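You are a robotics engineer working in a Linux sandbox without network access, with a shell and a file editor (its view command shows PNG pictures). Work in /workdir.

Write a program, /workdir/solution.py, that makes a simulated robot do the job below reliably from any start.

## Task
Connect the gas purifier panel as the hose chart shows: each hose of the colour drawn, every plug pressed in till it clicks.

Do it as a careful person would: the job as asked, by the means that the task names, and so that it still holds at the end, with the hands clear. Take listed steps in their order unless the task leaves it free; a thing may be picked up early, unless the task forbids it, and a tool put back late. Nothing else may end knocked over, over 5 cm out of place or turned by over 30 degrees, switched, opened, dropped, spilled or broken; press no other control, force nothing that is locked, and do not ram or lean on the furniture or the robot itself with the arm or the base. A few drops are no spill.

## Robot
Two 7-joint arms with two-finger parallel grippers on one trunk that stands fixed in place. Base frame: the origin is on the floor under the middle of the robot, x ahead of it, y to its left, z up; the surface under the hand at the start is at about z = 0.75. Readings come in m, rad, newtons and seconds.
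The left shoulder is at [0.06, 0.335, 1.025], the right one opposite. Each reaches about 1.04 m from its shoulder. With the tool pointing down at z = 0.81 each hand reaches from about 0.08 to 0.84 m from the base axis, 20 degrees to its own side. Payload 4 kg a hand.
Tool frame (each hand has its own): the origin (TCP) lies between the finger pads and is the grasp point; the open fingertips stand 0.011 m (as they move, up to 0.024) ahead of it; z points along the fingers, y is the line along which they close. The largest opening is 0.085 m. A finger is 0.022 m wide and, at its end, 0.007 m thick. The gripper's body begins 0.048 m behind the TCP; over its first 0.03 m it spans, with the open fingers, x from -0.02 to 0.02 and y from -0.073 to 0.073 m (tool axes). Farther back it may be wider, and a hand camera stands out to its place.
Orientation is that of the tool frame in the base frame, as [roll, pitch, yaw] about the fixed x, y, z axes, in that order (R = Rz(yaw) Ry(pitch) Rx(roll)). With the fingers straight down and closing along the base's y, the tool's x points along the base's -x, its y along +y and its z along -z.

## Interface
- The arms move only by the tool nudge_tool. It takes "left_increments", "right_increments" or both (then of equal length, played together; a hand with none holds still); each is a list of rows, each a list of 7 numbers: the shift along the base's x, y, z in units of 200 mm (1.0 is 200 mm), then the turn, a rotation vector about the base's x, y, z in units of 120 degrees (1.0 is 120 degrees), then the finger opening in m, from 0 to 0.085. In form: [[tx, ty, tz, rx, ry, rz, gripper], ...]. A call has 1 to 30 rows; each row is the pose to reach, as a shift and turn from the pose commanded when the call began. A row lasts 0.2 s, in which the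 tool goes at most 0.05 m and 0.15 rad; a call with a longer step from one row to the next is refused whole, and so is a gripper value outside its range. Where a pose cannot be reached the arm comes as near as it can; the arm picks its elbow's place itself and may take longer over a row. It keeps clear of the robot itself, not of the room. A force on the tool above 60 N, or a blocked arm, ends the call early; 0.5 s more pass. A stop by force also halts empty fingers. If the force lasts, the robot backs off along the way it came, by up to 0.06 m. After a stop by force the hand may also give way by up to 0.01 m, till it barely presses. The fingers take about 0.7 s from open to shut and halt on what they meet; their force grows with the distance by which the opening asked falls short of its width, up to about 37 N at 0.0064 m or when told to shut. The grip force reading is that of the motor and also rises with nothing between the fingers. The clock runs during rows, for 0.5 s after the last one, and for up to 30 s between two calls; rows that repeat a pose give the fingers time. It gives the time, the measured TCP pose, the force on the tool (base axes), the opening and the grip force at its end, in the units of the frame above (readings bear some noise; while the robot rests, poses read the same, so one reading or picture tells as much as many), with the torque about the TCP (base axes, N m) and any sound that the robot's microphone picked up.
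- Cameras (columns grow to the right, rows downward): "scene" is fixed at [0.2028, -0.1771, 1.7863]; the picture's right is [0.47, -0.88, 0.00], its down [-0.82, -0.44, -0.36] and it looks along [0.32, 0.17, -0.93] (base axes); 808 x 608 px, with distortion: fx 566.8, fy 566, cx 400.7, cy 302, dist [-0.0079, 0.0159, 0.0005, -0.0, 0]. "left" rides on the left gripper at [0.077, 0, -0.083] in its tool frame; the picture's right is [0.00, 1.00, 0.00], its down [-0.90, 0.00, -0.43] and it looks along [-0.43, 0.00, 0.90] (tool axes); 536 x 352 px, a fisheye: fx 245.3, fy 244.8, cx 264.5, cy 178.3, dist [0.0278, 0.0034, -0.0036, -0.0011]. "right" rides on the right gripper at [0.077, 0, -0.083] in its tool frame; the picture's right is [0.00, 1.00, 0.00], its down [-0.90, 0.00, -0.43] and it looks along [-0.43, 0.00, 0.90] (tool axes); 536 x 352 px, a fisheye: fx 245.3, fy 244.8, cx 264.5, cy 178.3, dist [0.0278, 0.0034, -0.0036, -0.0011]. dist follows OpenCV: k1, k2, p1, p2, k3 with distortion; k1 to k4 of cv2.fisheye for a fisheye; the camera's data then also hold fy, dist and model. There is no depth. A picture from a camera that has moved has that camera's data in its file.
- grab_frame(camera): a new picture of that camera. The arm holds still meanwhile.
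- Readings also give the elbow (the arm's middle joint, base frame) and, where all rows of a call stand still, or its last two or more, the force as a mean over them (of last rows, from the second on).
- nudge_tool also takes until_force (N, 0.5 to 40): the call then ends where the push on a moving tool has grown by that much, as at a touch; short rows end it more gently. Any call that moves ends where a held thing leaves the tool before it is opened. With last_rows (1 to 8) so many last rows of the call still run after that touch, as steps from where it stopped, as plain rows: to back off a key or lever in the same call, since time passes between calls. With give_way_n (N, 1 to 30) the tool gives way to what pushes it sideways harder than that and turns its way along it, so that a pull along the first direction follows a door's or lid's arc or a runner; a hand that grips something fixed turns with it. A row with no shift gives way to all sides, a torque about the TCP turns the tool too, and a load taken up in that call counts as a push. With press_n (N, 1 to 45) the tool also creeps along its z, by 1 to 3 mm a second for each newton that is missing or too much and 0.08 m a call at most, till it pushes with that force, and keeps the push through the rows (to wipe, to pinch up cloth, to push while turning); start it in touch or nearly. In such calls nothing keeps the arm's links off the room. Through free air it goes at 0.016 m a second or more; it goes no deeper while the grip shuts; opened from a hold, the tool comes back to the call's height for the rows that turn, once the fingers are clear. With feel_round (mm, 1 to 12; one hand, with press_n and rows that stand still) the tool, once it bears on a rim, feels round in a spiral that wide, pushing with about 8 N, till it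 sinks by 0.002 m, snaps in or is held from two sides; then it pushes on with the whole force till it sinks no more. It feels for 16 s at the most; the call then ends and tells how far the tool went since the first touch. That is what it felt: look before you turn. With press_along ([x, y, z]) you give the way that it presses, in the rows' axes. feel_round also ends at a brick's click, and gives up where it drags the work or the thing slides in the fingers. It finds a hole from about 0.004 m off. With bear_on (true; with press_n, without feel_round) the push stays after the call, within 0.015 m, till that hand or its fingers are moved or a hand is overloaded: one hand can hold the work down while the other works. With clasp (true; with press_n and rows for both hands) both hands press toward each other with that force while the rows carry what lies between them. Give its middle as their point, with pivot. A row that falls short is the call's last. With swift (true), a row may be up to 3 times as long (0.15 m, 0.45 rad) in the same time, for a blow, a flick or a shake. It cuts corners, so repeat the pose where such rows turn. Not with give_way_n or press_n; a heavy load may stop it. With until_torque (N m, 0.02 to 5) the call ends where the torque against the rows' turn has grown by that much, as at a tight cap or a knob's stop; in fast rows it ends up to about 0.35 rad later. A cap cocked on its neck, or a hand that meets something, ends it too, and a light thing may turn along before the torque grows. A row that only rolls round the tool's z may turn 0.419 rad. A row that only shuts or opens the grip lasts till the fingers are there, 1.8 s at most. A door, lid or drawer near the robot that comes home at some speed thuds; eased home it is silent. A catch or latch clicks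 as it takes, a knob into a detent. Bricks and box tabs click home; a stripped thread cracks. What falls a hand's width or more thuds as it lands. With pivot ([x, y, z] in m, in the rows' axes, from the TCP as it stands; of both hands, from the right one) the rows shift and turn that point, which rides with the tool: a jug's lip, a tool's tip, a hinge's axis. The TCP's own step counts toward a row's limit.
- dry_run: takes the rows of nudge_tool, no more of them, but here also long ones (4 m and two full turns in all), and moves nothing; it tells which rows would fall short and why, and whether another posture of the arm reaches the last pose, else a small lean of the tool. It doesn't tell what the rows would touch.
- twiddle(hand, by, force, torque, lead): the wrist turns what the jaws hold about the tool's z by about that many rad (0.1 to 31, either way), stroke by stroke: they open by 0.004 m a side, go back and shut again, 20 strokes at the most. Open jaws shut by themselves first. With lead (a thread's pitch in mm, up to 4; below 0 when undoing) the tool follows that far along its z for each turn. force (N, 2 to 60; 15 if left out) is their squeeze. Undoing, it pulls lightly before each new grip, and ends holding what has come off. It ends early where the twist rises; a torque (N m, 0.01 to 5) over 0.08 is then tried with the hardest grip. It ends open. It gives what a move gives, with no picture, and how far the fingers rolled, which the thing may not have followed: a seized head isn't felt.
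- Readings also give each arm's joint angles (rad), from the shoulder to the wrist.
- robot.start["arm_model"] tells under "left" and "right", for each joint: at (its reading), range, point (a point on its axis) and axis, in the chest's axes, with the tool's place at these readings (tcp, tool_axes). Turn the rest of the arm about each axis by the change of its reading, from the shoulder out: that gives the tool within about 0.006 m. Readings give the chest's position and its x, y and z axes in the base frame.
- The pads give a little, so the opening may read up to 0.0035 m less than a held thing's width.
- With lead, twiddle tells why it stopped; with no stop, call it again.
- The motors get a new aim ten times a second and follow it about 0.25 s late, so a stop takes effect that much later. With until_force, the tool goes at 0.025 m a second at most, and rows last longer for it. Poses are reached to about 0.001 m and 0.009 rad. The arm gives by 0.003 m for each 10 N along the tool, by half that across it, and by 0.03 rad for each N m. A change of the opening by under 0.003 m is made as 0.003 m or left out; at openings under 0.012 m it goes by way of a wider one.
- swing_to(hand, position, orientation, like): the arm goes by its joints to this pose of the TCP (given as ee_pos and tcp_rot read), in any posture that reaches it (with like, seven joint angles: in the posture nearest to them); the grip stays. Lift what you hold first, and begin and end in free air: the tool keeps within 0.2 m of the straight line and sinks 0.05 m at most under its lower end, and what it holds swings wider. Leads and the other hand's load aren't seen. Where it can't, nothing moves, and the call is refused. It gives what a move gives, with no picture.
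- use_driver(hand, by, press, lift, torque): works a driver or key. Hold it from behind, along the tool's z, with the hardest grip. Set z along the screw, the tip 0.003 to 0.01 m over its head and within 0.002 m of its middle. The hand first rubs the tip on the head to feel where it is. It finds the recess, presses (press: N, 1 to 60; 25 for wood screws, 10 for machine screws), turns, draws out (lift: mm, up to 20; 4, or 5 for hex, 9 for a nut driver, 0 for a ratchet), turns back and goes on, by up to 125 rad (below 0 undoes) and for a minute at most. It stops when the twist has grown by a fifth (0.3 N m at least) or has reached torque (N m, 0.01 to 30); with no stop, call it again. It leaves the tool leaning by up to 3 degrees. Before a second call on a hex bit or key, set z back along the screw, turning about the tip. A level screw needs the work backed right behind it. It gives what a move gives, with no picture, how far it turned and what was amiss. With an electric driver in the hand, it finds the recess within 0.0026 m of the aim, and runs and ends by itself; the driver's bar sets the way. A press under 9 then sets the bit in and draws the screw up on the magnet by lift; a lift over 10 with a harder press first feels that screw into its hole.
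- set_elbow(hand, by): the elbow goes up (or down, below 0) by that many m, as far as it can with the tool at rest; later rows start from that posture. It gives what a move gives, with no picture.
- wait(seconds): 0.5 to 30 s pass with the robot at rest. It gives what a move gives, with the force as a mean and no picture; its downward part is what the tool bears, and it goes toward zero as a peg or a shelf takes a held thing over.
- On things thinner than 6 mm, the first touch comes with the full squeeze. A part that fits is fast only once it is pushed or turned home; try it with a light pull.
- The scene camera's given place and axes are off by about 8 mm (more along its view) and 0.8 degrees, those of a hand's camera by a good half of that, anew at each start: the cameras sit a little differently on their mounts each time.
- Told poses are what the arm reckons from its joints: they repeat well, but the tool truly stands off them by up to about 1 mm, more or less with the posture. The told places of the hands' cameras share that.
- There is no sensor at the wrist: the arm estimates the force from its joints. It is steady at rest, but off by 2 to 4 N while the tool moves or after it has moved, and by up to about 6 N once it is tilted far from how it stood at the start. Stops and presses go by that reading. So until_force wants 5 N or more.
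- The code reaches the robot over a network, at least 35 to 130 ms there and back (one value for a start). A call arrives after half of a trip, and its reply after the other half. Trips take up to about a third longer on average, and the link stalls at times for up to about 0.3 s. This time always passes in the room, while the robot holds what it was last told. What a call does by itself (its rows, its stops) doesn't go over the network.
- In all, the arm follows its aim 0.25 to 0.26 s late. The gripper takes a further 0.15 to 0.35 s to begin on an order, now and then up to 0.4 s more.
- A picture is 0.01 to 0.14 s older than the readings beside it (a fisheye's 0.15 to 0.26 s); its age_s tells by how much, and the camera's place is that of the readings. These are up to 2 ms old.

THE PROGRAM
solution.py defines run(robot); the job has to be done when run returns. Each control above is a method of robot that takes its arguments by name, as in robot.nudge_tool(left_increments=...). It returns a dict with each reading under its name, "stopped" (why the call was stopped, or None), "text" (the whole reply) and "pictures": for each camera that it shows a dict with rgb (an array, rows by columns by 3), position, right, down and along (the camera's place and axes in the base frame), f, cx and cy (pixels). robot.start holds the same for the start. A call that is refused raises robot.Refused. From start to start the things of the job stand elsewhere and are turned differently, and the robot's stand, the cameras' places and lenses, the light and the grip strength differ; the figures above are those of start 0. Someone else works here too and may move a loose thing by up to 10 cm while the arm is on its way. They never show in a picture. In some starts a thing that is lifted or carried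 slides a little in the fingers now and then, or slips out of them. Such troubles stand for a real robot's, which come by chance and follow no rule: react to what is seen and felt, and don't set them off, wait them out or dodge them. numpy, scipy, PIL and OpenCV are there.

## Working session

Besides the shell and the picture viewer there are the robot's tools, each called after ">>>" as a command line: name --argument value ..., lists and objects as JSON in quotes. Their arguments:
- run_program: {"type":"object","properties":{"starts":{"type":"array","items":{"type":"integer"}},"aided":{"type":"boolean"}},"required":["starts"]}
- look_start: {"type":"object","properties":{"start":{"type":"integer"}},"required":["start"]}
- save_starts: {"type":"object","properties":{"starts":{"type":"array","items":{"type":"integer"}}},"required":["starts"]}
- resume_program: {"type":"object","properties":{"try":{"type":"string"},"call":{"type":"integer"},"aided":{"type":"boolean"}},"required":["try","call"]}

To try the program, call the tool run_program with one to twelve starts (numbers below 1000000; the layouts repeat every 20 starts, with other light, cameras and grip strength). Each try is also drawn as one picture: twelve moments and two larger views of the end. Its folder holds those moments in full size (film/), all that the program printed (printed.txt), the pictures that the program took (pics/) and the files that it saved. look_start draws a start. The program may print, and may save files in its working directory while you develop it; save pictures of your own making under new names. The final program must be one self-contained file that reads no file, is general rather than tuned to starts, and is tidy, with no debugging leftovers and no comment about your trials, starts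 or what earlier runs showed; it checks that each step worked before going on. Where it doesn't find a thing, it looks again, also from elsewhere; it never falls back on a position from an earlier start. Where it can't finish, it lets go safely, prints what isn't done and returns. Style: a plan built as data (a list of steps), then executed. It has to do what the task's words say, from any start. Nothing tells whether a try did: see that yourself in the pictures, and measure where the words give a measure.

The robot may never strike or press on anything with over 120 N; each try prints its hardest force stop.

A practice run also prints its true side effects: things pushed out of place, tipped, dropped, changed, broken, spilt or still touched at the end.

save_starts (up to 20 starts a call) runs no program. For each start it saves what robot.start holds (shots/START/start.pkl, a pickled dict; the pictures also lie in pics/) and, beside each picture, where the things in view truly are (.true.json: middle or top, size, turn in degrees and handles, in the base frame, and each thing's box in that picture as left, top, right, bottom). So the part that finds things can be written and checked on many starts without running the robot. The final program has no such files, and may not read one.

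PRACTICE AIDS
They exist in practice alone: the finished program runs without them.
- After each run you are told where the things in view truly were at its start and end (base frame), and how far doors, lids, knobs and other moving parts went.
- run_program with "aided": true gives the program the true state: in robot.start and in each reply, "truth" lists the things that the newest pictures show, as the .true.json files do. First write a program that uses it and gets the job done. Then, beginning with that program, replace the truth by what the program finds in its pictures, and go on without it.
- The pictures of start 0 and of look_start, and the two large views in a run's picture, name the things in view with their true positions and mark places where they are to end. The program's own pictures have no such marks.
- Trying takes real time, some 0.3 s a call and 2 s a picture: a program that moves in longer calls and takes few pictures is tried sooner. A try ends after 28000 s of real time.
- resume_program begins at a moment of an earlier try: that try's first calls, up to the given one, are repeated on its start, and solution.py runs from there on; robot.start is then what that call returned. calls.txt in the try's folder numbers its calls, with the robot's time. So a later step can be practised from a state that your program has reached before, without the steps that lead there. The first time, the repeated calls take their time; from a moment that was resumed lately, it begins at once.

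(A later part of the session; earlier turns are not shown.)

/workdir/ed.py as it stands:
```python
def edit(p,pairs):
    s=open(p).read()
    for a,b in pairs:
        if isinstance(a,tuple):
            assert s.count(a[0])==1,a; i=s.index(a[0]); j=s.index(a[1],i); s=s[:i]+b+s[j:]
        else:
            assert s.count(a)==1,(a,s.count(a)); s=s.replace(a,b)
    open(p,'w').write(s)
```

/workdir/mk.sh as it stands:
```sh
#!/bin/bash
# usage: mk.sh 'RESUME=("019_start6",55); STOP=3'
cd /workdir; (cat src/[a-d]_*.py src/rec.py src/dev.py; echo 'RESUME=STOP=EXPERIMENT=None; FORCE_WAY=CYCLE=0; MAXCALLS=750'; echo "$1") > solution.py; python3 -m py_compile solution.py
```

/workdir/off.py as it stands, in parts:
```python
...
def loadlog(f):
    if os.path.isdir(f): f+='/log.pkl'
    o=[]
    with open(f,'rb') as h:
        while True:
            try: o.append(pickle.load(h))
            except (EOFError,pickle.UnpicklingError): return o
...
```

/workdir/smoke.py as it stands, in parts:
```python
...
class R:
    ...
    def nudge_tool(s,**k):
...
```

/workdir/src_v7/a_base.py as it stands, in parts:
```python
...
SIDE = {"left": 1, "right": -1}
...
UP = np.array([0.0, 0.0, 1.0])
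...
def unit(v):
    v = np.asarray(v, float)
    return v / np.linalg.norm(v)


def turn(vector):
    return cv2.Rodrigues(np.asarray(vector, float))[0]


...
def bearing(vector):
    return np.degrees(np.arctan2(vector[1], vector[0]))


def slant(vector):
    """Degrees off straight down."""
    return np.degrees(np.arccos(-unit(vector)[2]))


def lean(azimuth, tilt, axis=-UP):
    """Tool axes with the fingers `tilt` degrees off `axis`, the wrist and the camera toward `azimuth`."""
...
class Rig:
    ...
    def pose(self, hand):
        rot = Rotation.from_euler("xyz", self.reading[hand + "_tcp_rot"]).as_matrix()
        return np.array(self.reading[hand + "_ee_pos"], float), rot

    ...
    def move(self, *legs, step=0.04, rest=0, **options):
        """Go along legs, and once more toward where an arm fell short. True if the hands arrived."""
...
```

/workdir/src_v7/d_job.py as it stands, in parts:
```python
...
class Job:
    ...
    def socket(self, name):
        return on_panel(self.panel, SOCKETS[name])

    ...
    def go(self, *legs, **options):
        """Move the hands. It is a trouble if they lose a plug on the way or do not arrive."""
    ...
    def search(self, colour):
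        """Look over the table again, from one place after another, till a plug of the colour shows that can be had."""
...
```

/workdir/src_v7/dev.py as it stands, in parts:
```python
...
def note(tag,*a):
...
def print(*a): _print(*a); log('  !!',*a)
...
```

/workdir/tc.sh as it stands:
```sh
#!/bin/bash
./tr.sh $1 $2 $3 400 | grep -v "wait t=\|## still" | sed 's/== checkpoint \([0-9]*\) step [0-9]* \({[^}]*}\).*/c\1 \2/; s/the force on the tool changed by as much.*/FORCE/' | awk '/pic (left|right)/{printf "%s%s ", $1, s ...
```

```bash
cd /workdir; sed -n 361,704p src/d_job.py
```

```text
    def still_view(self, colour, hand):
        """Wait till the hose has stopped swinging. Gives the hand's view of it."""
        self.rig.wait(4)
        view = self.rig.look(hand)
        for _ in range(5):
            self.rig.wait(0.7)
            before, view = view, self.rig.look(hand)
            note("still", np.sum(abs(cv2.GaussianBlur(view.tint(colour) - before.tint(colour), (0, 0), 1)) > 0.4))
            if not has_moved(before, view, colour):
                break
            self.rig.wait(2)
            view = self.rig.look(hand)
        return view

    def watch(self, colour, hand, roll=0.0, droop=None):
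        """Let the hose come to rest in the other hand. Gives two views and the plug that hangs in them."""
        rig, holder = self.rig, OTHER[hand]
        usual, rot, _ = self.hang_pose(holder, roll, droop)
        position = usual
        for attempt in range(1, 5):
            self.go({holder: (position, rot, None), hand: self.watch_pose(hand, 0.14)},
                    {hand: self.watch_pose(hand, 0.035)})
            views = [self.still_view(colour, hand), rig.look(holder)]
            plug = hanging_plug(views, colour, position)
            if plug is None or plug.match.min() < 0.65:
                self.go({hand: self.watch_pose(hand, 0.14, 0.09)}, rest=2)
                views[1] = rig.look(hand)
                plug = hanging_plug(views, colour, position)
            if plug is None:
                # The hose may lie over this hand, or hang out of sight toward the robot.
                rig.move({hand: self.watch_pose(hand, 0.3, 0.02)}, until_force=10)
                position = usual + attempt * np.array([0.02, 0, 0.01])
            elif np.linalg.norm(plug.place - self.station) > 0.045:
                position = position + self.station - plug.place
            else:
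                return views, plug
        self.put_down(False)
        raise Trouble(f"no {colour} plug is to be seen hanging")

    def within_grasp(self, hand, plug, tilt):
        """Whether the hand, to catch a plug, would lean neither into the other hand nor too low."""
        return 0.3 < -SIDE[hand] * self.catch_pose(hand, plug, tilt, 0)[1][1, 2] < 0.93

    def catch(self, colour, hand):
        """Take the plug that hangs from the other hand, so that its pin points out of the fingers."""
        side = SIDE[hand]
        turning, tilt = self.CATCHES[(self.missed + FORCE_WAY) % len(self.CATCHES)]
        self.missed += 1
        hooked, roll = max(50 - 5 * self.missed, 15), 0.0
        views, plug = self.watch(colour, hand)
        if slant(plug.axis) < hooked and (turning or not self.within_grasp(hand, plug, tilt)):
            note("hanging0", plug)
            # A plug that hangs aslant is turned to lean across the hand's way, not along it.
            rolls = sorted(wrap(np.radians(side * np.array([190, -10]) - bearing(plug.axis))), key=abs)
            roll = np.clip(rolls[max(turning - 1, 0)], -1.7, 1.7)
            views, plug = self.watch(colour, hand, roll, plug.place - self.rig.pose(OTHER[hand])[0])
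        if slant(plug.axis) > hooked:
            self.unhook(colour, hand, views, plug, roll)
            return
        note("hanging", plug)
        if not self.within_grasp(hand, plug, tilt):
            raise Trouble(f"the {colour} plug hangs aslant")
        self.seize(colour, hand, views, plug, lambda plug, back: self.catch_pose(hand, plug, tilt, back))
        self.missed = 0
        self.go({hand: (self.station + [0, side * 0.04, 0.04], lean(side * 105, 35), None),
                 OTHER[hand]: (self.station + [0, -side * 0.12, 0.17], lean(-side * 115, 28), None)})

    def unhook(self, colour, hand, views, plug, roll):
        """Turn a hooked hose till its pin points to the hand, take the plug, draw the hose straight and let it hang."""
        for most in (0.45, 0.55, 0.7, 0.7):
            note("hanging0", plug, None, round(bearing(plug.axis)), round(roll, 1))
            off = wrap(np.radians(SIDE[hand] * 120 - bearing(plug.axis)))
            if abs(off) < most:
                self.seize(colour, hand, views, plug, self.hook_pose)
                self.straighten()
                self.let_hang(hand)
                return
            droop = turn(-UP * roll) @ (plug.place - self.rig.pose(OTHER[hand])[0])
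            roll = np.clip(wrap(roll + off), -2.7, 2.7)
            views, plug = self.watch(colour, hand, roll, droop)
        raise Trouble(f"the {colour} plug hangs aslant")

    def straighten(self):
        """Draw the hose just taut, in line with both plugs: it keeps the bends that it has been given."""
        slope = sum(SIDE[hand] * 0.3 for hand in HANDS if self.askew(hand))
        middle, way = self.station + 0.07 * UP, np.array([0, np.cos(slope), np.sin(slope)])
        rots = {hand: lean(side * 90, np.clip(self.angle(hand) - 90 - side * np.degrees(slope), 0, 55))
                for hand, side in SIDE.items()}
        slack, taut = ({hand: (middle + side * half * way - rots[hand] @ self.GRIP_AT, rots[hand], None)
                        for hand, side in SIDE.items()} for half in (0.11, 0.16))
        self.go(slack, step=0.025)
        self.rig.move(taut, step=0.0008, until_force=5)
        note("taut", *[self.rig.reading[h + "_contact_force"] for h in HANDS], np.linalg.norm(self.rig.pose("left")[0] + rots["left"] @ self.GRIP_AT - self.rig.pose("right")[0] - rots["right"] @ self.GRIP_AT))
        self.go(slack)

    def seize(self, colour, hand, views, plug, pose):
        """Bring the open fingers round a hanging plug and shut them; `pose` is the hand's, so far back from a plug."""
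        self.go({hand: self.watch_pose(hand, 0.13)}, {hand: pose(plug, 0.12)})
        self.rig.ease(hand)
        try:
            self.go({hand: pose(plug, 0.045)}, rest=2)
            closer = refit_plug(views + [self.rig.look(hand)], colour, plug)
            note("hanging2", closer)
            if closer.match[-1] < 0.6 or closer.match.mean() < 0.65 or closer.axis @ plug.axis < 0:
                raise Trouble(f"the {colour} plug does not hang as it seemed to")
            plug = closer
            self.go({hand: pose(plug, 0)}, step=0.02, rest=2)
            self.close_on(colour, hand, plug)
        except Trouble:
            self.rig.move({hand: pose(plug, 0.12)})
            raise

    def close_on(self, colour, hand, plug):
        """Shut the fingers on a hanging plug if both cameras show it between them."""
        rig = self.rig
        position, rot = rig.pose(hand)
        between = fit_plug([rig.look(hand), rig.look(OTHER[hand])], colour, plug.place, plug.axis,
                           [0.005] * 3 + [0.02] * 3)
        note("between", between, None, 1000 * rot.T @ (between.place - plug.place))
        if between.match[0] < 0.6 or np.linalg.norm(between.place - plug.place) > 0.004:
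            raise Trouble(f"the {colour} plug gave way to the hand")
        rig.grip(hand, 0)
        aside = np.cross(plug.axis, np.cross(between.place - plug.place, plug.axis))
        place = rot.T @ (plug.place + 0.7 * aside - position)
        self.held[hand] = held = Plug(place * [1, 0, 1], unit(rot.T @ plug.axis * [1, 0, 1]), None)
        note("held", held, hand)
        if not self.holds(hand) or not (self.askew(hand) or abs(self.slide(colour, hand, held)) < 0.003):
            self.held[hand] = None
            rig.grip(hand, 0.05)
            raise Trouble(f"the fingers did not close well on the {colour} plug")

    def slide(self, colour, hand, held):
        """How far the plug in the fingers sits out of its place, toward its pin; infinite if it is turned."""
        view, (position, rot) = self.rig.look(hand), self.rig.pose(hand)
        place, axis = position + rot @ held.place, rot @ held.axis
        sight = unit(place - view.position)
        across = unit(axis - sight * (axis @ sight))
        plug = fit_plug([view], colour, place, axis, [0.005, 0.001, 0.006, 0.02, 0.02, 0.02],
                        np.column_stack([sight, np.cross(across, sight), across]))
        slide = (plug.place - place) @ across / (axis @ across)
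        note("slide", held, hand, f"slide {1000 * slide:.1f} far {1000 * (plug.place - place) @ sight:.1f}"
             f" match {plug.match[0]:.2f}")
        return slide if plug.match[0] > 0.5 else np.inf

    def let_hang(self, hand):
        """Let go of a plug, so that it hangs from the other hand."""
        side = SIDE[hand]
        low = self.station + [0, side * 0.09, 0.06]
        rot = lean(side * 105, np.clip(self.angle(hand) - 60, 30, 55))
        self.rig.move({OTHER[hand]: self.hang_pose(OTHER[hand]), hand: (low, rot, None)}, until_force=12)
        if len(self.holding()) < 2:
            raise Trouble("a plug slipped out of the fingers")
        self.rig.grip(hand, 0.05)
        self.go({hand: (low + [-0.01, side * 0.07, 0.02], None, None)})

    # ---- plugging in

    def plug_pose(self, hand, socket, above, plug=None):
        """The pose that sets the held plug upright, its tip so far above a socket, the camera over free room."""
        plug, arm = plug or self.held[hand], self.rig.arms[hand]
        ahead, aside = SOCKETS[socket] * np.array([1, SIDE[hand]])
        azimuths = (180,) if aside < 0 else (140, 180, 120) if aside < 0.1 else (140, 105) if ahead > 0 else (105,)
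        tilt = np.degrees(np.arctan2(plug.axis[0], plug.axis[2])) - self.YIELD
        rot = max((lean(SIDE[hand] * azimuth + np.degrees(self.panel[3]), tilt) for azimuth in azimuths),
                  key=lambda rot: min(arm.stretch(self.socket(socket) + 0.03 * UP, rot), arm.CRAMPED))
        return self.socket(socket) + above * UP - rot @ (plug.place + PLUG_TIP * plug.axis), rot, None

    def beside(self, hand, socket, above):
        """For a hand that holds the other end: out of the way of the work at a socket, with the hose slack."""
        if self.held[hand] is None:
            return {}
        return {hand: (self.socket(socket) + [0, SIDE[hand] * 0.16, above], lean(SIDE[hand] * 110, 35), None)}

    def approach(self, hand, socket):
        """Bring the held plug over a socket, and see that the socket is still there."""
        other = OTHER[hand]
        for _ in range(3):
            self.go({hand: self.plug_pose(hand, socket, 0.07 if self.held[other] is None else 0.11),
                     **self.beside(other, socket, 0.17)}, rest=2)
            self.rig.ease(hand)
            view = self.rig.look(hand)
            if find_socket(view, self.socket(socket), 0.003) is not None:
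                return
            if not self.follow_panel([view, self.rig.look(other)]):
                return

    def plug_in(self, colour, hand, socket):
        """Press the held plug into a socket till it clicks, and let go of it."""
        for spiral in (7, 11):
            self.approach(hand, socket)
            self.go({hand: self.plug_pose(hand, socket, 0.014), **self.beside(OTHER[hand], socket, 0.09)},
                    step=0.03, rest=2)
            held = self.held[hand]
            slide = self.slide(colour, hand, held)
            if not -0.004 < slide < 0.007:
                self.held[hand] = self.ASKEW
                raise Trouble(f"the {colour} plug has shifted in the fingers")
            if abs(slide) > 0.002:
                self.held[hand] = held._replace(place=held.place + slide * held.axis)
            self.go({hand: self.plug_pose(hand, socket, 0.002)})
            if self.press_home(hand, socket, spiral):
                self.seated[socket] = colour
                self.press_after(hand, socket)
                self.let_go(hand, socket)
                return
            self.go({hand: self.plug_pose(hand, socket, 0.035)}, step=0.015)
        self.held[hand] = self.ASKEW
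        raise Trouble(f"the plug did not click into {socket}")

    def depth(self, hand, socket):
        """How far the hand has sunk since the pin's tip was level with the socket."""
        return self.plug_pose(hand, socket, 0)[0][2] - self.rig.pose(hand)[0][2]

    def press_home(self, hand, socket, spiral):
        """Feel for the socket and press; rock a plug that sticks halfway. True if it clicked."""
        rig = self.rig
        rig.press(hand, self.PRESS, feel_round=spiral)
        for degrees in (5, 4, -13, -5):
            position, rot = rig.pose(hand)
            note("pressed", round(1000 * self.depth(hand, socket), 1), rig.reading.get("heard"))
            if rig.heard("snap") or not 0.004 < self.depth(hand, socket) < 0.016 or not self.holds(hand):
                break
            rig.press(hand, self.PRESS, rot[:, 1] * np.radians(degrees), pivot=list(self.socket(socket) - position))
        return rig.heard("snap")

    def press_after(self, hand, socket):
        """Press once more, since a plug clicks before it is quite home. Fingers that have slid down grip anew first."""
        slid = self.depth(hand, socket) - (PLUG_TIP - PLUG_HALF)
        if slid > 0.0015:
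            self.rig.grip(hand, 0.022)
            self.rig.move({hand: (self.rig.pose(hand)[0] + (slid + 0.002) * UP, None, None)})
            self.rig.grip(hand, 0)
        self.rig.press(hand, self.PRESS)
        note("pressed-after", round(1000 * slid, 1), round(1000 * self.depth(hand, socket), 1))

    def let_go(self, hand, socket):
        """Open the fingers and back away, so that the hose slips out between them."""
        self.rig.grip(hand, 0.028)
        self.held[hand] = None
        position, rot = self.rig.pose(hand)
        position += rot[:, 1] * (rot[:, 1] @ (self.socket(socket) - position))
        out = unit(rot[:, 0] * [1, 1, 0])
        self.go({hand: (position + 0.025 * out + 0.012 * UP, None, None)},
                {hand: (position + 0.06 * out + 0.07 * UP, None, None)}, step=0.02)
        self.go({hand: (position + [-0.08, SIDE[hand] * 0.10, 0.16], None, None)})

    def unplug(self, hand, socket):
        """Pull a plug out again, so that the hose can be taken up afresh."""
        tilt = np.radians(35)
        plug = Plug(self.GRIP_AT, np.array([np.sin(tilt), 0, np.cos(tilt)]), None)
        position, rot, _ = self.plug_pose(hand, socket, PLUG_HALF - PLUG_TIP, plug)
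        out = unit(rot[:, 0] * [1, 1, 0])
        self.go({hand: (position + 0.07 * out + 0.15 * UP, rot, 0.025), **self.beside(OTHER[hand], socket, 0.09)})
        self.rig.ease(hand)
        self.go({hand: (position + 0.06 * out + 0.07 * UP, rot, None)},
                {hand: (position + 0.025 * out + 0.012 * UP, rot, None)}, step=0.02)
        self.go({hand: (position, rot, None)}, step=0.005, until_force=15)
        self.rig.grip(hand, 0)
        if not self.holds(hand):
            self.rig.grip(hand, 0.025)
            raise Trouble(f"the fingers missed the plug in {socket}")
        self.held[hand] = plug
        del self.seated[socket]
        self.rig.move({hand: (position + 0.05 * UP, None, None)}, step=0.01)
        self.rise(False)

    # ---- one hose

    def advance(self, colour, ends):
        """Do next what the state of the hands and the hose calls for."""
        self.untwist()
        holding = self.holding()
        askew = [hand for hand in holding if self.askew(hand)]
        seated = [hand for hand in HANDS if ends[hand] in self.seated]
        if seated and holding and not askew:
            self.plug_in(colour, holding[0], ends[holding[0]])
        elif seated:
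            self.unplug(seated[0], ends[seated[0]])
        elif not holding:
            self.fetch(colour)
        elif len(holding) == 1:
            self.catch(colour, OTHER[holding[0]])
        elif askew:
            self.let_hang(askew[0])
        else:
            first = min(HANDS, key=lambda hand: abs(SOCKETS[ends[hand]][1]))
            self.plug_in(colour, first, ends[first])

    def connect(self, colour, *sockets):
        """Join two sockets by a hose of the colour, unless they are joined."""
        ends = dict(zip(HANDS, sorted(sockets, key=lambda name: -SOCKETS[name][1])))
        troubles = 0
        while self.open_ends(sockets) and troubles < self.TROUBLES:
            checkpoint(self)
            try:
                self.advance(colour, ends)
            except (Trouble, self.rig.robot.Refused) as trouble:
                print(f"{sockets[0]} to {sockets[1]}: {trouble}")
                troubles += 1
                self.rise(len(self.open_ends(sockets)) == 1)
        self.put_down(len(self.open_ends(sockets)) == 1)

    def open_ends(self, sockets):
        return [name for name in sockets if name not in self.seated]

    def park(self):
        self.go({hand: self.rest_pose(hand) for hand in HANDS})


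# The hose chart, from the far sockets to the near ones, so that the hands never reach over hoses that are plugged in.
CHART = [
    ("brown", "OXYGEN OUT", "CARRIER"),
    ("brown", "OXYGEN IN", "MOISTURE OUT"),
    ("brown", "HELIUM", "MOISTURE IN"),
    ("blue", "AIR", "DUST IN"),
    ("blue", "DUST OUT", "FLAME"),
    ("red", "CARBON OUT", "FUEL"),
    ("red", "HYDROGEN", "CARBON IN"),
]
# A step to connect does nothing where the hose is in already, so the repeats only make up for what is left open.
PLAN = [
    (Job.take_posture,),
    (Job.survey,),
    *[(Job.connect, *hose) for hose in CHART for _ in range(2)],
    (Job.inspect,),
    *[(Job.connect, *hose) for hose in CHART],
    (Job.inspect,),
    (Job.park,),
]


def run(robot):
    job = Job(robot)
    for step, *arguments in PLAN:
        try:
            step(job, *arguments)
        except (Trouble, robot.Refused) as trouble:
            print(f"{step.__name__}: {trouble}")
            if job.station is None:
                break
    for colour, *sockets in CHART:
        if job.open_ends(sockets):
            print(f"not done: the {colour} hose from {sockets[0]} to {sockets[1]}")
```

```bash
cd /workdir; ls runs/040_start34 runs/040_start34/film; cat pv.py; python3 zt.py 2>&1 | head -5; cat src/dev.py src/rec.py
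```

```text
runs/040_start34:
calls.txt
film
film.png
log.pkl
pics
printed.txt
solution.py
state_101.pkl
state_114.pkl
state_129.pkl
state_132.pkl
state_147.pkl
state_159.pkl
state_17.pkl
state_171.pkl
state_178.pkl
state_191.pkl
state_206.pkl
state_209.pkl
state_224.pkl
state_235.pkl
state_247.pkl
state_25.pkl
state_254.pkl
state_269.pkl
state_272.pkl
state_287.pkl
state_298.pkl
state_309.pkl
state_316.pkl
state_363.pkl
state_378.pkl
state_38.pkl
state_381.pkl
state_396.pkl
state_407.pkl
state_418.pkl
state_426.pkl
state_441.pkl
state_444.pkl
state_459.pkl
state_470.pkl
state_481.pkl
state_488.pkl
state_503.pkl
state_506.pkl
state_519.pkl
state_53.pkl
state_534.pkl
state_546.pkl
state_56.pkl
state_71.pkl
state_82.pkl
state_94.pkl
trace.txt

runs/040_start34/film:
00_0s.png
01_50s.png
02_85s.png
03_131s.png
04_166s.png
05_239s.png
06_297s.png
07_420s.png
08_524s.png
09_727s.png
10_865s.png
11_985s.png
from off import *
def pic(run,i):
    lg=LG.setdefault(run,None) or loadlog('runs/'+run); LG[run]=lg
    n,k,r=lg[i]; return r['pictures'][k['camera']]['rgb']
LG={}
if __name__=='__main__':
    ims=[]
    for a in sys.argv[2:]:
        run,idx=a.split(':')
        ims+=[np.clip(pic(run,int(i))*1.25,0,255) for i in idx.split(',')]
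    tile(ims,int(sys.argv[1]))
Traceback (most recent call last):
  File "/workdir/zt.py", line 2, in <module>
    run=sys.argv[1]; xy=np.array(eval(sys.argv[2])); lg=getlog(run); last=None; out=[]
        ~~~~~~~~^^^
IndexError: list index out of range
REC=[]; STEP=[0]
def _true(place):
    T=[t for t in (REC[0].truth or []) if 'plug' in t['name']]
    if not T: return None
    t=min(T,key=lambda t:np.linalg.norm(t['centre']-place))
    return t if np.linalg.norm(t['centre']-place)<0.03 else None
def note(tag,*a):
    r3=lambda v,k=3:np.round(v,k).tolist()
    if a and isinstance(a[0],Plug):
        pl=a[0]; extra=''
        if len(a)>1 and a[1]:
            p,R=REC[1].rig.pose(a[1]); extra=f'inhand {r3(pl.place*1000,1)} {np.degrees(np.arctan2(pl.axis[0],pl.axis[2])):.1f}'; pl=Plug(p+R@pl.place,R@pl.axis,pl.match)
        t=_true(pl.place); e=''
        if t:
            y,ti=np.radians([t['yaw'],t['tilt']]); h=np.array([-np.sin(y),np.cos(y),0])
            c=[s*h*np.sin(ti)-UP*np.cos(ti) for s in(1,-1)]; ang=min(np.degrees(np.arccos(min(1,abs(x@pl.axis)))) for x in c)
            e=f"ERR {r3((pl.place+0.002*pl.axis-t['centre'])*1000,1)} ang {ang:.1f} truetilt {t['tilt']}"
        log('  ##',tag,r3(pl.place),f'tilt {np.degrees(np.arccos(-pl.axis[2])):.1f}',None if pl.match is None else r3(pl.match,2),extra,e,*[r3(x,1) if isinstance(x,np.ndarray) else x for x in a[2:]])
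    else: log('  ##',tag,*a)
def checkpoint(job):
    if REC[0].n>MAXCALLS: raise SystemExit('too many calls')
    n=REC[0].n+REC[0].base; rig=job.rig; rb=rig.robot; rig.robot=None
    pickle.dump((STEP[0],{k:(v if k!="rig" else {a:(b if a!='arms' else {h:x.__dict__ for h,x in b.items()}) for a,b in v.__dict__.items() if a!='reading'}) for k,v in _plain(job.__dict__).items()}),open(f'state_{n}.pkl','wb')); rig.robot=rb
    log('== checkpoint',n,'step',STEP[0],{h:(v if v is None else 'askew' if job.askew(h) else 'along') for h,v in job.held.items()},len(job.seated),[np.round(rig.reading[h+'_joint angles'],1).tolist() for h in HANDS])
def _plain(x):
    if isinstance(x,Plug): return ('PLUG',*x)
    if isinstance(x,dict): return {k:_plain(v) for k,v in x.items()}
    if isinstance(x,list): return [_plain(v) for v in x]
    return x
def _rich(x):
    if isinstance(x,tuple) and len(x) and isinstance(x[0],str) and x[0]=='PLUG': return Plug(*x[1:])
    if isinstance(x,str) and x.startswith('held, but'): return Job.ASKEW
    if isinstance(x,dict): return {k:_rich(v) for k,v in x.items()}
    if isinstance(x,list): return [_rich(v) for v in x]
    return x
_print=print
def print(*a): _print(*a); log('  !!',*a)
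def run(robot):
    rec=Recorder(robot); rec.base=0; first=0
    if RESUME:
        first,d=pickle.load(open(f'/workdir/runs/{RESUME[0]}/state_{RESUME[1]}.pkl','rb')); rec.base=RESUME[1]
        rec.start=dict(robot.start,arm_model=pickle.load(open('/workdir/shots/0/start.pkl','rb'))['arm_model'])
        job=Job(rec); r=d.pop('rig'); arms=r.pop('arms'); r.pop('robot'); job.rig.__dict__.update(r); job.__dict__.update(_rich(d))
        for h in HANDS: job.rig.arms[h].__dict__.update(arms[h])
    else: job=Job(rec)
    REC[:]=[rec,job]
    if EXPERIMENT: return EXPERIMENT(job)
    for i,(step,*arguments) in enumerate(PLAN):
        if i<first or (STOP and STOP<=i<len(PLAN)-1): continue
        if CYCLE and i>1: globals()['FORCE_WAY']=(i//2+int(job.panel[0]*1000))%2+2; log('== way',FORCE_WAY)
        STEP[0]=i; log('==== step',i,step.__name__,arguments)
        try: step(job,*arguments)
        except (Trouble,rec.Refused) as e: print('STEP FAILED',step.__name__,e)
    job.rig.look('left'); job.rig.look('right')
    _print('open',job.open_ends(SOCKETS),'real',round(time.time()-rec.t0))

# ================= development harness (not part of the final program)
import pickle, time, os, traceback
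LOG=[]
def log(*a):
    if not LOG: LOG.append(open('trace.txt','w',buffering=1))
    LOG[0].write(' '.join(map(str,a))+'\n')
class Recorder:
    def __init__(s,robot):
        s._r=robot; s.Refused=robot.Refused; s.start=robot.start; s.n=0; s.truth=robot.start.get('truth'); s.t0=time.time(); s.last=robot.start
        s.f=open('log.pkl','wb'); pickle.dump(('start',{},robot.start),s.f)
    def __getattr__(s,name):
        def call(**kw):
            t=time.time()
            try: r=getattr(s._r,name)(**kw)
            except s.Refused as e:
                log(f'      [refused {name}: {e}]'); raise
            s.n+=1; pickle.dump((name,kw,r),s.f); s.f.flush()
            if r.get('truth'): s.truth=r['truth']
            if 't' in r: s.last=r
            extra=[l for l in r['text'].split('\n') if not l.startswith(('t:','left_','right_','chest','left joints','right joints'))] if name!='grab_frame' else kw['camera']
            hs=[h for h in ('left','right') if h+'_increments' in kw or kw.get('hand')==h]
            log(f"      [{s.n} {name} t={r.get('t','')} real={time.time()-s.t0:.0f}(+{time.time()-t:.1f})",*[f"{h[0]}:{np.round(r[h+'_ee_pos'],3).tolist()} w={r[h+'_width']} F={r[h+'_contact_force']}" for h in hs],extra or '',']')
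            return r
        return call
```

```bash
cd /workdir; python3 pv.py 2 040_start34:548,550,560,561
```

```text
(no output)
```

View /workdir/v/m.png

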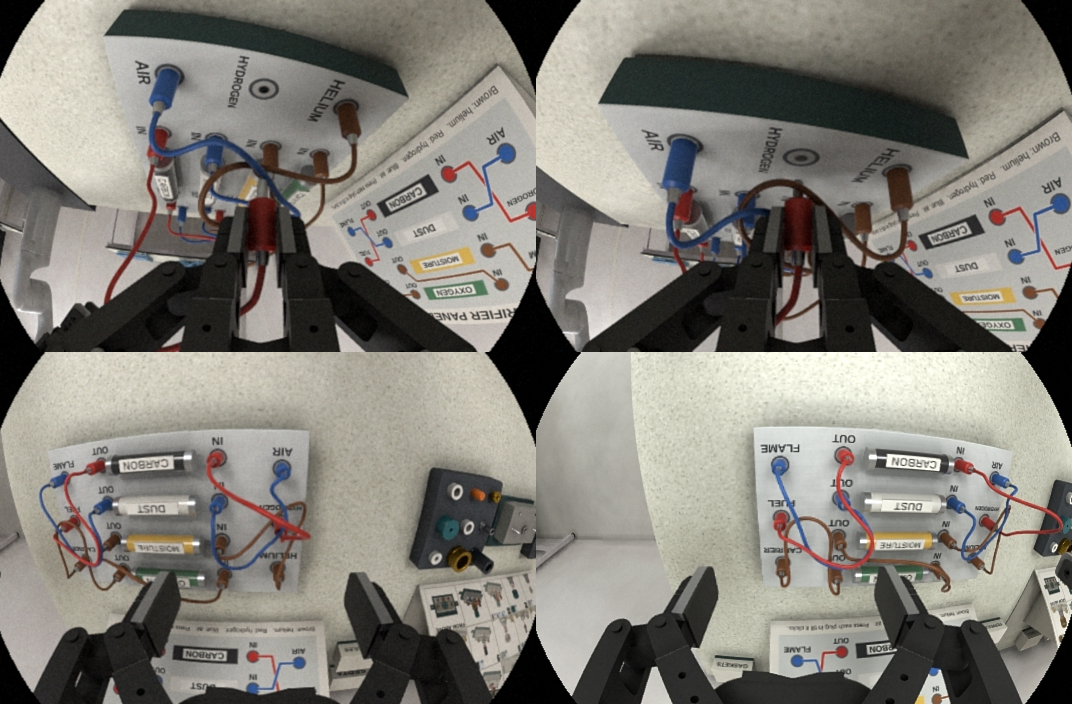

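View /workdir/runs/040_start34/film.png

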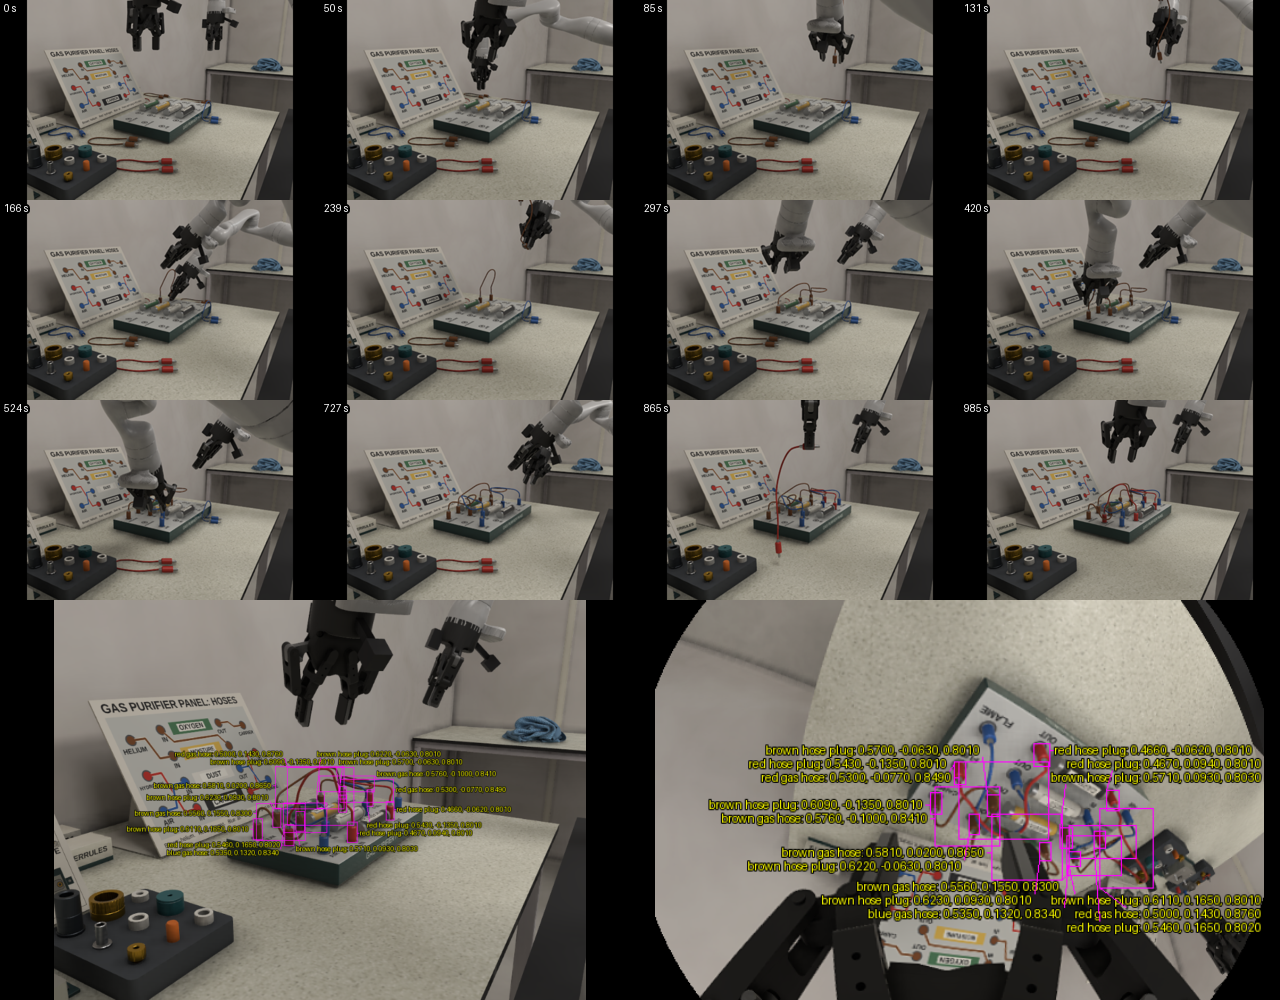

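```bash
cd /workdir; cat zt.py; cat off.py | head -40; cat > tugs.py <<'E'
import sys,re,glob
for d in sorted(sum([glob.glob(f'runs/{p}_start*') for p in sys.argv[1:]],[])):
    L=open(d+'/trace.txt').read().split('\n'); out=[]
    for i,l in enumerate(L):
        if 'pressed-after' in l:
            for k,m in enumerate(L[i+1:i+5]):
                g=re.search(r'\[(\d+) nudge_tool.*?F=\[(.*?)\]',m)
                if not g: break
                F=eval(g.group(2)); n=sum(x*x for x in F)**.5
                if n>3.5: out.append((int(g.group(1)),k,round(n,1)))
    print(d[5:],out)
E
python3 tugs.py 033 034 035 036 037 038 039 040
```

```text
from off import *
run=sys.argv[1]; xy=np.array(eval(sys.argv[2])); lg=getlog(run); last=None; out=[]
for i,(n,k,r) in enumerate(lg):
    for t in r.get('truth') or []:
        if 'plug' in t['name'] and np.linalg.norm(np.array(t['centre'][:2])-xy)<0.008 and t['centre'][2]<0.82:
            v=(tuple(np.round(t['centre'],3)),t['tilt'],t['yaw'])
            if v[:2]!=last: out.append(f'{i}:{[float(x) for x in v[0]]} t{v[1]} y{v[2]}')
            last=v[:2]
print(' | '.join(out)[:1500])
import pickle,glob,sys,os,time,importlib
import numpy as np,cv2
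np.set_printoptions(precision=4,suppress=True,linewidth=200)
G={}
for f in sorted(glob.glob('/workdir/src/[a-d]_*.py')): exec(compile(open(f).read(),f,'exec'),G)
globals().update({k:v for k,v in G.items() if not k.startswith('__')})
def loadlog(f):
    if os.path.isdir(f): f+='/log.pkl'
    o=[]
    with open(f,'rb') as h:
        while True:
            try: o.append(pickle.load(h))
            except (EOFError,pickle.UnpicklingError): return o
def save(f,rgb): cv2.imwrite(f,cv2.cvtColor(np.clip(rgb,0,255).astype(np.uint8),cv2.COLOR_RGB2BGR))
def survey(s):
    f=glob.glob(f'/workdir/runs/01[67]_start{s}')[0]; lg=loadlog(f)
    v0=[View(lg[0][2]['pictures'][h],h) for h in HANDS]
    vs=[View(r['pictures'][k['camera']],k['camera']) for n,k,r in lg if n=='grab_frame']
    c=f+'/cal.pkl'
    if not os.path.exists(c): pickle.dump(calibrate(vs,find_panel(v0,{})[0]),open(c,'wb'))
    panel,mount=pickle.load(open(c,'rb'))[:2]
    vs=[v.mounted(mount[v.hand]) for v in vs]
    for h in HANDS:
        w=white_of([v for v in vs if v.hand==h],panel)
        for v in vs:
            if v.hand==h: v.rgb=(v.rgb/w).astype(np.float32)
    return vs,panel
def tile(ims,cols,f='/workdir/v/m.png'):
    ims=list(ims)
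    while len(ims)%cols: ims.append(ims[0]*0)
    save(f,np.vstack([np.hstack(ims[i:i+cols]) for i in range(0,len(ims),cols)]))
SS=[0,1,2,3,4,5,7,8,9,10,11,12,13,14,15,16]

import json
def truth0(s):
    T={}
    for f in glob.glob(f'/workdir/shots/{s}/pics/*.true.json'):
        for t in json.load(open(f))['things']:
            if 'plug' in t['name']: T[tuple(t['centre'])]=t
    return list(T.values())
033_start34 [(154, 3, 4.1), (526, 1, 3.7)]
033_start39 [(261, 2, 3.7), (312, 2, 3.7), (488, 1, 3.7), (616, 0, 4.3)]
033_start45 [(168, 0, 3.8), (221, 2, 3.9), (353, 2, 3.6), (489, 1, 4.1), (490, 2, 3.8), (491, 3, 3.7)]
033_start59 [(170, 3, 3.8), (237, 0, 4.1), (398, 0, 4.0), (551, 3, 6.0), (612, 2, 3.5), (622, 1, 6.0), (623, 2, 8.3)]
033_start63 [(91, 0, 3.9), (94, 3, 3.9), (209, 0, 7.3), (211, 2, 5.4), (272, 0, 4.2), (361, 3, 4.7), (411, 2, 3.8), (422, 2, 3.8), (484, 0, 5.2), (485, 1, 4.9), (487, 3, 4.7)]
033_start67 [(66, 0, 3.8), (151, 3, 4.0), (223, 0, 4.3), (292, 0, 4.2), (529, 0, 4.4), (530, 1, 4.4), (532, 3, 3.6)]
033_start74 [(192, 1, 6.4), (193, 2, 7.1), (485, 0, 3.6), (497, 1, 4.1), (547, 0, 3.8)]
033_start79 [(291, 0, 4.7), (292, 1, 4.1), (293, 2, 4.1), (404, 0, 4.7), (406, 2, 4.7), (407, 3, 4.1), (855, 0, 6.0), (857, 2, 3.8), (858, 3, 5.0)]
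033_start94 [(80, 0, 4.9), (898, 0, 4.3)]
033_start99 [(403, 2, 3.7)]
034_start59 []
035_start59 [(95, 3, 3.8)]
036_start59 []
037_start59 []
038_start59 []
039_start59 []
040_start34 [(91, 0, 4.3), (480, 2, 3.9), (556, 1, 18.5)]
040_start39 [(77, 3, 3.5), (248, 0, 4.0), (320, 0, 5.0), (334, 3, 3.6), (571, 0, 4.3), (586, 2, 3.7), (635, 0, 4.0), (636, 1, 3.7), (712, 0, 4.1)]
040_start59 [(233, 0, 6.1), (310, 0, 5.4), (480, 1, 3.7), (481, 2, 4.1), (482, 3, 3.6), (543, 2, 4.7), (618, 0, 3.8), (631, 2, 3.6)]
040_start74 [(451, 2, 3.7), (501, 0, 4.3), (564, 1, 3.7), (576, 2, 6.0)]
040_start81 [(304, 1, 3.5), (316, 2, 4.3), (317, 3, 3.5), (468, 3, 3.7)]
040_start82 [(119, 0, 3.7), (356, 0, 4.2)]
040_start83 [(323, 0, 4.2), (458, 0, 4.3)]
040_start88 [(66, 0, 5.3), (211, 0, 4.3), (339, 0, 4.6), (410, 0, 5.0), (411, 1, 3.9)]
040_start89 [(67, 0, 5.6), (289, 1, 3.6), (339, 0, 4.9), (415, 0, 3.9), (417, 2, 4.0), (539, 3, 3.6)]
040_start92 [(76, 0, 4.1), (249, 0, 3.5), (445, 0, 3.7), (562, 0, 3.7)]
040_start93 [(85, 0, 4.4), (86, 1, 3.7), (88, 3, 3.5), (217, 0, 3.8), (228, 0, 3.7), (292, 0, 4.6), (427, 0, 4.5), (428, 1, 3.6), (496, 0, 5.3), (497, 1, 4.0), (498, 2, 4.4), (499, 3, 4.6), (558, 0, 6.4), (559, 1, 4.0), (560, 2, 4.0), (561, 3, 4.2), (633, 0, 3.8)]
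040_start94 [(66, 0, 4.1), (394, 0, 4.4), (457, 0, 4.1), (593, 0, 3.6)]
```

```bash
cd /workdir; cat > /tmp/e.py <<'E'
from ed import edit
edit('src/d_job.py',[('''        self.go({hand: (position + 0.025 * out + 0.012 * UP, None, None)},
                {hand: (position + 0.06 * out + 0.07 * UP, None, None)}, step=0.02)
        self.go({hand: (position + [-0.08, SIDE[hand] * 0.10, 0.16], None, None)})
''','''        self.go({hand: (position + 0.025 * out + 0.012 * UP, None, None)}, step=0.02)
        for place in (position + 0.06 * out + 0.07 * UP, position + [-0.08, SIDE[hand] * 0.10, 0.16]):
            self.slip_out(hand, place, self.socket(socket) + 0.06 * UP)

    def slip_out(self, hand, place, slack):
        """Draw a hand back gently. Where a hose holds it, give way toward `slack` and tip it, so that the loop slides off."""
        for _ in range(3):
            self.rig.move({hand: (place, None, None)}, until_force=6)
            if not self.rig.reading["stopped"]:
                return
            note("hooked", self.rig.reading["stopped"], self.rig.reading[hand + "_contact_force"])
            position, rot = self.rig.pose(hand)
            tip = min(0.25, np.radians(65 - slant(rot[:, 2])))
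            self.rig.move({hand: (position + 0.01 * unit(slack - position), turn(-tip * rot[:, 1]) @ rot, None)})
        self.go({hand: (place, None, None)}, step=0.01)
''')])
E
PYTHONPATH=. python3 /tmp/e.py; python3 - <<'E'
from off import *
r=lean(105,35); print(slant(r[:,2]), slant((turn(-0.25*r[:,1])@r)[:,2]), slant((turn(0.25*r[:,1])@r)[:,2]))
E
grep -n "checkpoint" runs/040_start94/trace.txt | tail -3 | cut -c1-100; grep "checkpoint" runs/033_start74/trace.txt | cut -c1-80 | sed -n 12,18p; ./tc.sh 040_start94 600 612 200; grep -n "^546\|^ *546" runs/040_start34/calls.txt | cut -c1-200
```

```text
35.0 49.32394487827059 20.676055121729423
818:== checkpoint 570 step 14 {'left': None, 'right': 'along'} 12 [[-1.0, 0.8, -1.9, 1.9, -2.6, -1.1
840:== checkpoint 585 step 14 {'left': 'along', 'right': 'along'} 12 [[-0.6, 0.7, -1.6, 1.9, -2.5, -
855:== checkpoint 596 step 14 {'left': 'along', 'right': None} 13 [[-1.1, 1.1, -1.5, 2.1, -2.2, -0.7
== checkpoint 130 step 4 {'left': None, 'right': None} 2 [[0.1, 0.6, -1.1, 1.8, 
== checkpoint 137 step 4 {'left': 'askew', 'right': None} 2 [[-1.1, 0.7, -2.2, 1
== checkpoint 152 step 4 {'left': 'askew', 'right': 'along'} 2 [[-0.8, 0.8, -2.0
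== checkpoint 155 step 4 {'left': None, 'right': 'along'} 2 [[-0.9, 1.0, -2.0, 1
== checkpoint 170 step 4 {'left': 'along', 'right': 'along'} 2 [[-0.6, 1.0, -1.8
== checkpoint 182 step 4 {'left': None, 'right': 'along'} 3 [[-0.8, 1.1, -1.8, 2
== checkpoint 194 step 6 {'left': None, 'right': None} 4 [[-0.8, 1.1, -1.8, 2.0,
[600l ## slide [0.545, 0.165, 0.827] tilt 1.6 None inhand [1.1, -0.0, 20.7] 34.7 ERR [0.2, 0.4, -0.6] ang 1.5 truetilt 2 slide 0.3 far 4.1 match 0.93
[601  t=1014.2  l:[0.542, 0.175, 0.833] w=0.0144 F=[0.4, 0.4, -0.3]  ]
[602  t=1017.4  l:[0.543, 0.177, 0.82] w=0.0144 F=[-0.3, -0.2, 1.4] ['the left tool went since the first touch: [0.0001, 0.0014, -0.0111]', 'heard: snap', 'stopped in row 5 (left hand): it sank and be
## pressed 11.6 snap
[603  t=1018.9  l:[0.543, 0.177, 0.82] w=0.0144 F=[-6.5, 4.5, 26.5]  ]
## pressed-after -0.4 11.7
[604  t=1020.5  l:[0.543, 0.177, 0.82] w=0.0279 F=[-0.1, 0.9, 1.7]  ]
[605  t=1022.4  l:[0.527, 0.235, 0.876] w=0.0283 F=[0.5, 0.5, 0.1]  ]
[606  t=1023.4  l:[0.527, 0.235, 0.89] w=0.0283 F=[0.0, 0.7, 0.4]  ]
[607  t=1024.6  l:[0.462, 0.277, 0.98] w=0.0283 F=[1.5, -0.2, -2.1]  ]
==== step 15 connect ['red', 'HYDROGEN', 'CARBON IN']
==== step 16 inspect []
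[608  t=1027.7  l:[0.504, 0.146, 0.979] w=0.0852 F=[0.2, -0.1, -1.8] r:[0.504, -0.115, 0.98] w=0.0852 F=[0.0, -1.2, -1.2]  ]
[609l [610r ==== step 17 connect ['brown', 'OXYGEN OUT', 'CARRIER']
==== step 18 connect ['brown', 'OXYGEN IN', 'MOISTURE OUT']
==== step 19 connect ['brown', 'HELIUM', 'MOISTURE IN']
==== step 20 connect ['blue', 'AIR', 'DUST IN']
==== step 21 connect ['blue', 'DUST OUT', 'FLAME']
==== step 22 connect ['red', 'CARBON OUT', 'FUEL']
==== step 23 connect ['red', 'HYDROGEN', 'CARBON IN']
==== step 24 inspect []
[611  t=1029.1  l:[0.504, 0.146, 0.981] w=0.0852 F=[-0.3, 0.2, -0.8] r:[0.505, -0.114, 0.98] w=0.0852 F=[0.5, -1.5, -1.4]  ]
[612l 
546:546 958.2 s nudge_tool
```

```bash
cd /workdir; python3 - <<'E'
from off import *
for run,a,b in (('040_start94',604,607),('040_start34',555,558)):
    lg=loadlog('runs/'+run)
    for i in range(a,b+1):
        n,k,r=lg[i]; R=Rotation.from_euler('xyz',r['left_tcp_rot']).as_matrix()
        print(i,n,r['left_ee_pos'],round(slant(R[:,2])),round(bearing(-R[:,2])),r['left_joint angles'],r['stopped'],[l for l in r['text'].split('\n') if not l.startswith(('t:','left_','right_','chest','left joints','right joints'))], len(k.get('left_increments',[])))
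        if 'left_increments' in k: print('    ',np.round(k['left_increments'][-1],3))
E
```

```text
604 nudge_tool [0.5432, 0.1772, 0.8197] 35 105 [-0.74, 1.22, -1.3, 1.861, -2.112, -0.656, 0.466] None [] 1
     [0.    0.    0.    0.    0.    0.    0.028]
605 nudge_tool [0.5273, 0.2352, 0.8764] 34 105 [-0.915, 1.175, -1.454, 1.854, -2.251, -0.831, 0.599] None [] 6
     [-0.078  0.29   0.35   0.     0.     0.     0.028]
606 nudge_tool [0.5273, 0.2348, 0.8904] 35 105 [-0.922, 1.162, -1.482, 1.843, -2.272, -0.855, 0.613] None [] 2
     [ 0.001 -0.     0.066 -0.002 -0.003 -0.002  0.028]
607 nudge_tool [0.4622, 0.2767, 0.9802] 35 105 [-1.162, 1.051, -1.73, 1.901, -2.452, -1.03, 0.658] None [] 3
     [-0.328  0.21   0.446  0.     0.     0.     0.028]
555 nudge_tool [0.5436, 0.1762, 0.8197] 38 103 [-0.778, 1.306, -1.358, 1.848, -2.101, -0.688, 0.499] None [] 1
     [0.    0.    0.    0.    0.    0.    0.028]
556 nudge_tool [0.5302, 0.2261, 0.8752] 39 103 [-0.932, 1.262, -1.496, 1.85, -2.229, -0.829, 0.609] None [] 6
     [-0.08   0.289  0.35   0.     0.     0.     0.028]
557 nudge_tool [0.5251, 0.2428, 0.8895] 37 102 [-0.96, 1.241, -1.531, 1.827, -2.271, -0.902, 0.641] None [] 2
     [-0.013  0.04   0.073  0.003  0.002 -0.003  0.028]
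558 nudge_tool [0.5211, 0.2575, 0.9804] 37 102 [-1.005, 1.134, -1.686, 1.717, -2.423, -1.086, 0.672] None [] 4
     [-0.02   0.077  0.453  0.     0.     0.     0.028]
```

```bash
cd /workdir; python3 - <<'E'
from off import *
import re
for run in ('040_start94','040_start34','040_start83'):
    lg=loadlog('runs/'+run); L=open(f'runs/{run}/trace.txt').read().split('\n'); o=[]
    for i,l in enumerate(L):
        if 'pressed-after' in l:
            n=int(re.search(r'\[(\d+) ',L[i+1]).group(1)); h='left' if 'left_increments' in lg[n][1] else 'right'
            p0=np.array(lg[n][2][h+'_ee_pos']); p1=np.array(lg[n+1][2][h+'_ee_pos']); want=np.array(lg[n+1][1][h+'_increments'][-1][:3])*0.2
            o.append((np.round(1000*(p1-p0-want)).astype(int).tolist(), round(1000*(p0[2]-lg[n-1][2][h+'_ee_pos'][2]),1)))
    print(run,o)
E
```

```text
040_start94 [([1, 2, -18], np.float64(-1.0)), ([0, -1, -15], np.float64(0.0)), ([0, 0, -17], np.float64(0.0)), ([0, 0, -16], np.float64(0.0)), ([1, -2, -18], np.float64(0.4)), ([0, 0, -13], np.float64(-0.1)), ([1, -3, -17], np.float64(0.5)), ([0, 1, -11], np.float64(0.1)), ([0, 2, -18], np.float64(0.6)), ([1, 0, -12], np.float64(0.1)), ([0, 3, -16], np.float64(0.7)), ([1, 0, -15], np.float64(0.1)), ([1, -4, -18], np.float64(0.6)), ([-1, -3, -17], np.float64(0.4)), ([0, 0, -13], np.float64(-0.1))]
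040_start34 [([0, 3, -18], np.float64(-0.9)), ([0, 0, -14], np.float64(0.0)), ([0, 0, -16], np.float64(0.0)), ([0, 0, -15], np.float64(0.0)), ([0, -3, -18], np.float64(0.2)), ([0, 0, -14], np.float64(0.0)), ([-1, -3, -17], np.float64(0.6)), ([0, 0, -11], np.float64(0.1)), ([1, 2, -16], np.float64(0.3)), ([1, 0, -12], np.float64(0.1)), ([1, 3, -15], np.float64(0.1)), ([1, -1, -14], np.float64(0.1)), ([0, -1, -17], np.float64(0.2)), ([3, -8, -15], np.float64(0.9))]
040_start83 [([1, 3, -20], np.float64(-0.1)), ([1, 0, -17], np.float64(0.0)), ([-1, 1, -17], np.float64(-0.5)), ([0, 0, -16], np.float64(-0.7)), ([0, -3, -19], np.float64(-0.8)), ([0, 1, -16], np.float64(0.0)), ([1, -3, -18], np.float64(0.0)), ([1, 0, -14], np.float64(0.1)), ([0, 2, -18], np.float64(0.3)), ([0, 1, -13], np.float64(0.0)), ([1, 3, -16], np.float64(0.0)), ([-2, 0, -15], np.float64(0.0)), ([1, -3, -15], np.float64(0.1)), ([-1, 0, -15], np.float64(-0.7))]
```

```bash
cd /workdir; grep checkpoint runs/040_start34/trace.txt | sed -n 5,7p | cut -c1-90; ./mk.sh 'RESUME=("040_start34",71)
def EXPERIMENT(job):
    rig=job.rig
    def lg(hand,socket):
        def row(dz,w=0.028,**k):
            rig.reading=rig.robot.nudge_tool(**{hand+"_increments":[[0,0,dz/0.2,0,0,0,w]]},**k); log("  dz",dz,rig.pose(hand)[0].round(4),rig.reading[hand+"_contact_force"])
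        log("before",rig.pose(hand)[0].round(4))
        row(0); rig.wait(1); log("waited",rig.pose(hand)[0].round(4),rig.reading[hand+"_contact_force"])
        row(0); row(0.001); row(0.005); row(0.005); row(0.02)
        job.held[hand]=None
    job.let_go=lg
    job.advance("brown",dict(left="OXYGEN OUT",right="CARRIER"))
'
```

```text
== checkpoint 56 step 2 {'left': 'along', 'right': None} 0 [[-0.6, 0.6, -1.9, 1.4, -2.6, -
== checkpoint 71 step 2 {'left': 'along', 'right': 'along'} 0 [[-0.8, 0.7, -2.0, 1.6, -2.5
== checkpoint 82 step 2 {'left': None, 'right': 'along'} 1 [[0.4, 0.5, -0.6, 1.9, -1.8, -0
```

>>> resume_program --try "040_start34" --call 71 --aided true

```text
start 34: the program ran to its end; ended at 153 s after 14 calls; force stops 0; side effects: hose brown2 a is still touched; gas panel is still touched; picture: runs/041_start34/film.png
truly, at the start (base frame, m): brown gas hose middle [0.608, 0.283, 0.753]; brown hose plug middle [0.523, 0.27, 0.757], turned -68.0 degrees; brown hose plug middle [0.538, 0.233, 0.757], turned -68.0 degrees; brown gas hose middle [0.59, -0.312, 0.753]; brown hose plug middle [0.509, -0.283, 0.757], turned -96.0 degrees; brown hose plug middle [0.505, -0.323, 0.757], turned -96.0 degrees; brown gas hose middle [0.82, -0.313, 0.753]; brown hose plug middle [0.742, -0.278, 0.757], turned -101.0 degrees; brown hose plug middle [0.735, -0.317, 0.757], turned -101.0 degrees; red gas hose middle [0.447, 0.355, 0.753]; red hose plug middle [0.362, 0.335, 0.757], turned -58.0 degrees; red hose plug middle [0.383, 0.301, 0.757], turned -58.0 degrees; red gas hose middle [0.776, -0.188, 0.753]; red hose plug middle [0.708, -0.132, 0.757], turned -96.0 degrees; red hose plug middle [0.703, -0.172, 0.757], turned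 -97.0 degrees; blue gas hose middle [0.786, 0.293, 0.753]
truly, at the end (base frame, m): brown gas hose middle [0.608, 0.283, 0.753]; brown hose plug middle [0.523, 0.27, 0.757], turned -68.0 degrees; brown hose plug middle [0.538, 0.233, 0.757], turned -68.0 degrees; brown gas hose middle [0.59, -0.312, 0.753]; brown hose plug middle [0.509, -0.283, 0.757], turned -96.0 degrees; brown hose plug middle [0.505, -0.323, 0.757], turned -96.0 degrees; brown gas hose middle [0.607, -0.133, 0.894]; brown hose plug middle [0.626, -0.213, 0.861], turned 25.0 degrees; brown hose plug middle [0.622, -0.063, 0.801], turned -143.0 degrees; red gas hose middle [0.447, 0.355, 0.753]; red hose plug middle [0.362, 0.335, 0.757], turned -58.0 degrees; red hose plug middle [0.383, 0.301, 0.757], turned -58.0 degrees; red gas hose middle [0.776, -0.188, 0.753]; red hose plug middle [0.708, -0.132, 0.757], turned -96.0 degrees; red hose plug middle [0.703, -0.172, 0.757], turned -97.0 degrees; blue gas hose middle [0.786, 0.293, 0.753]
```

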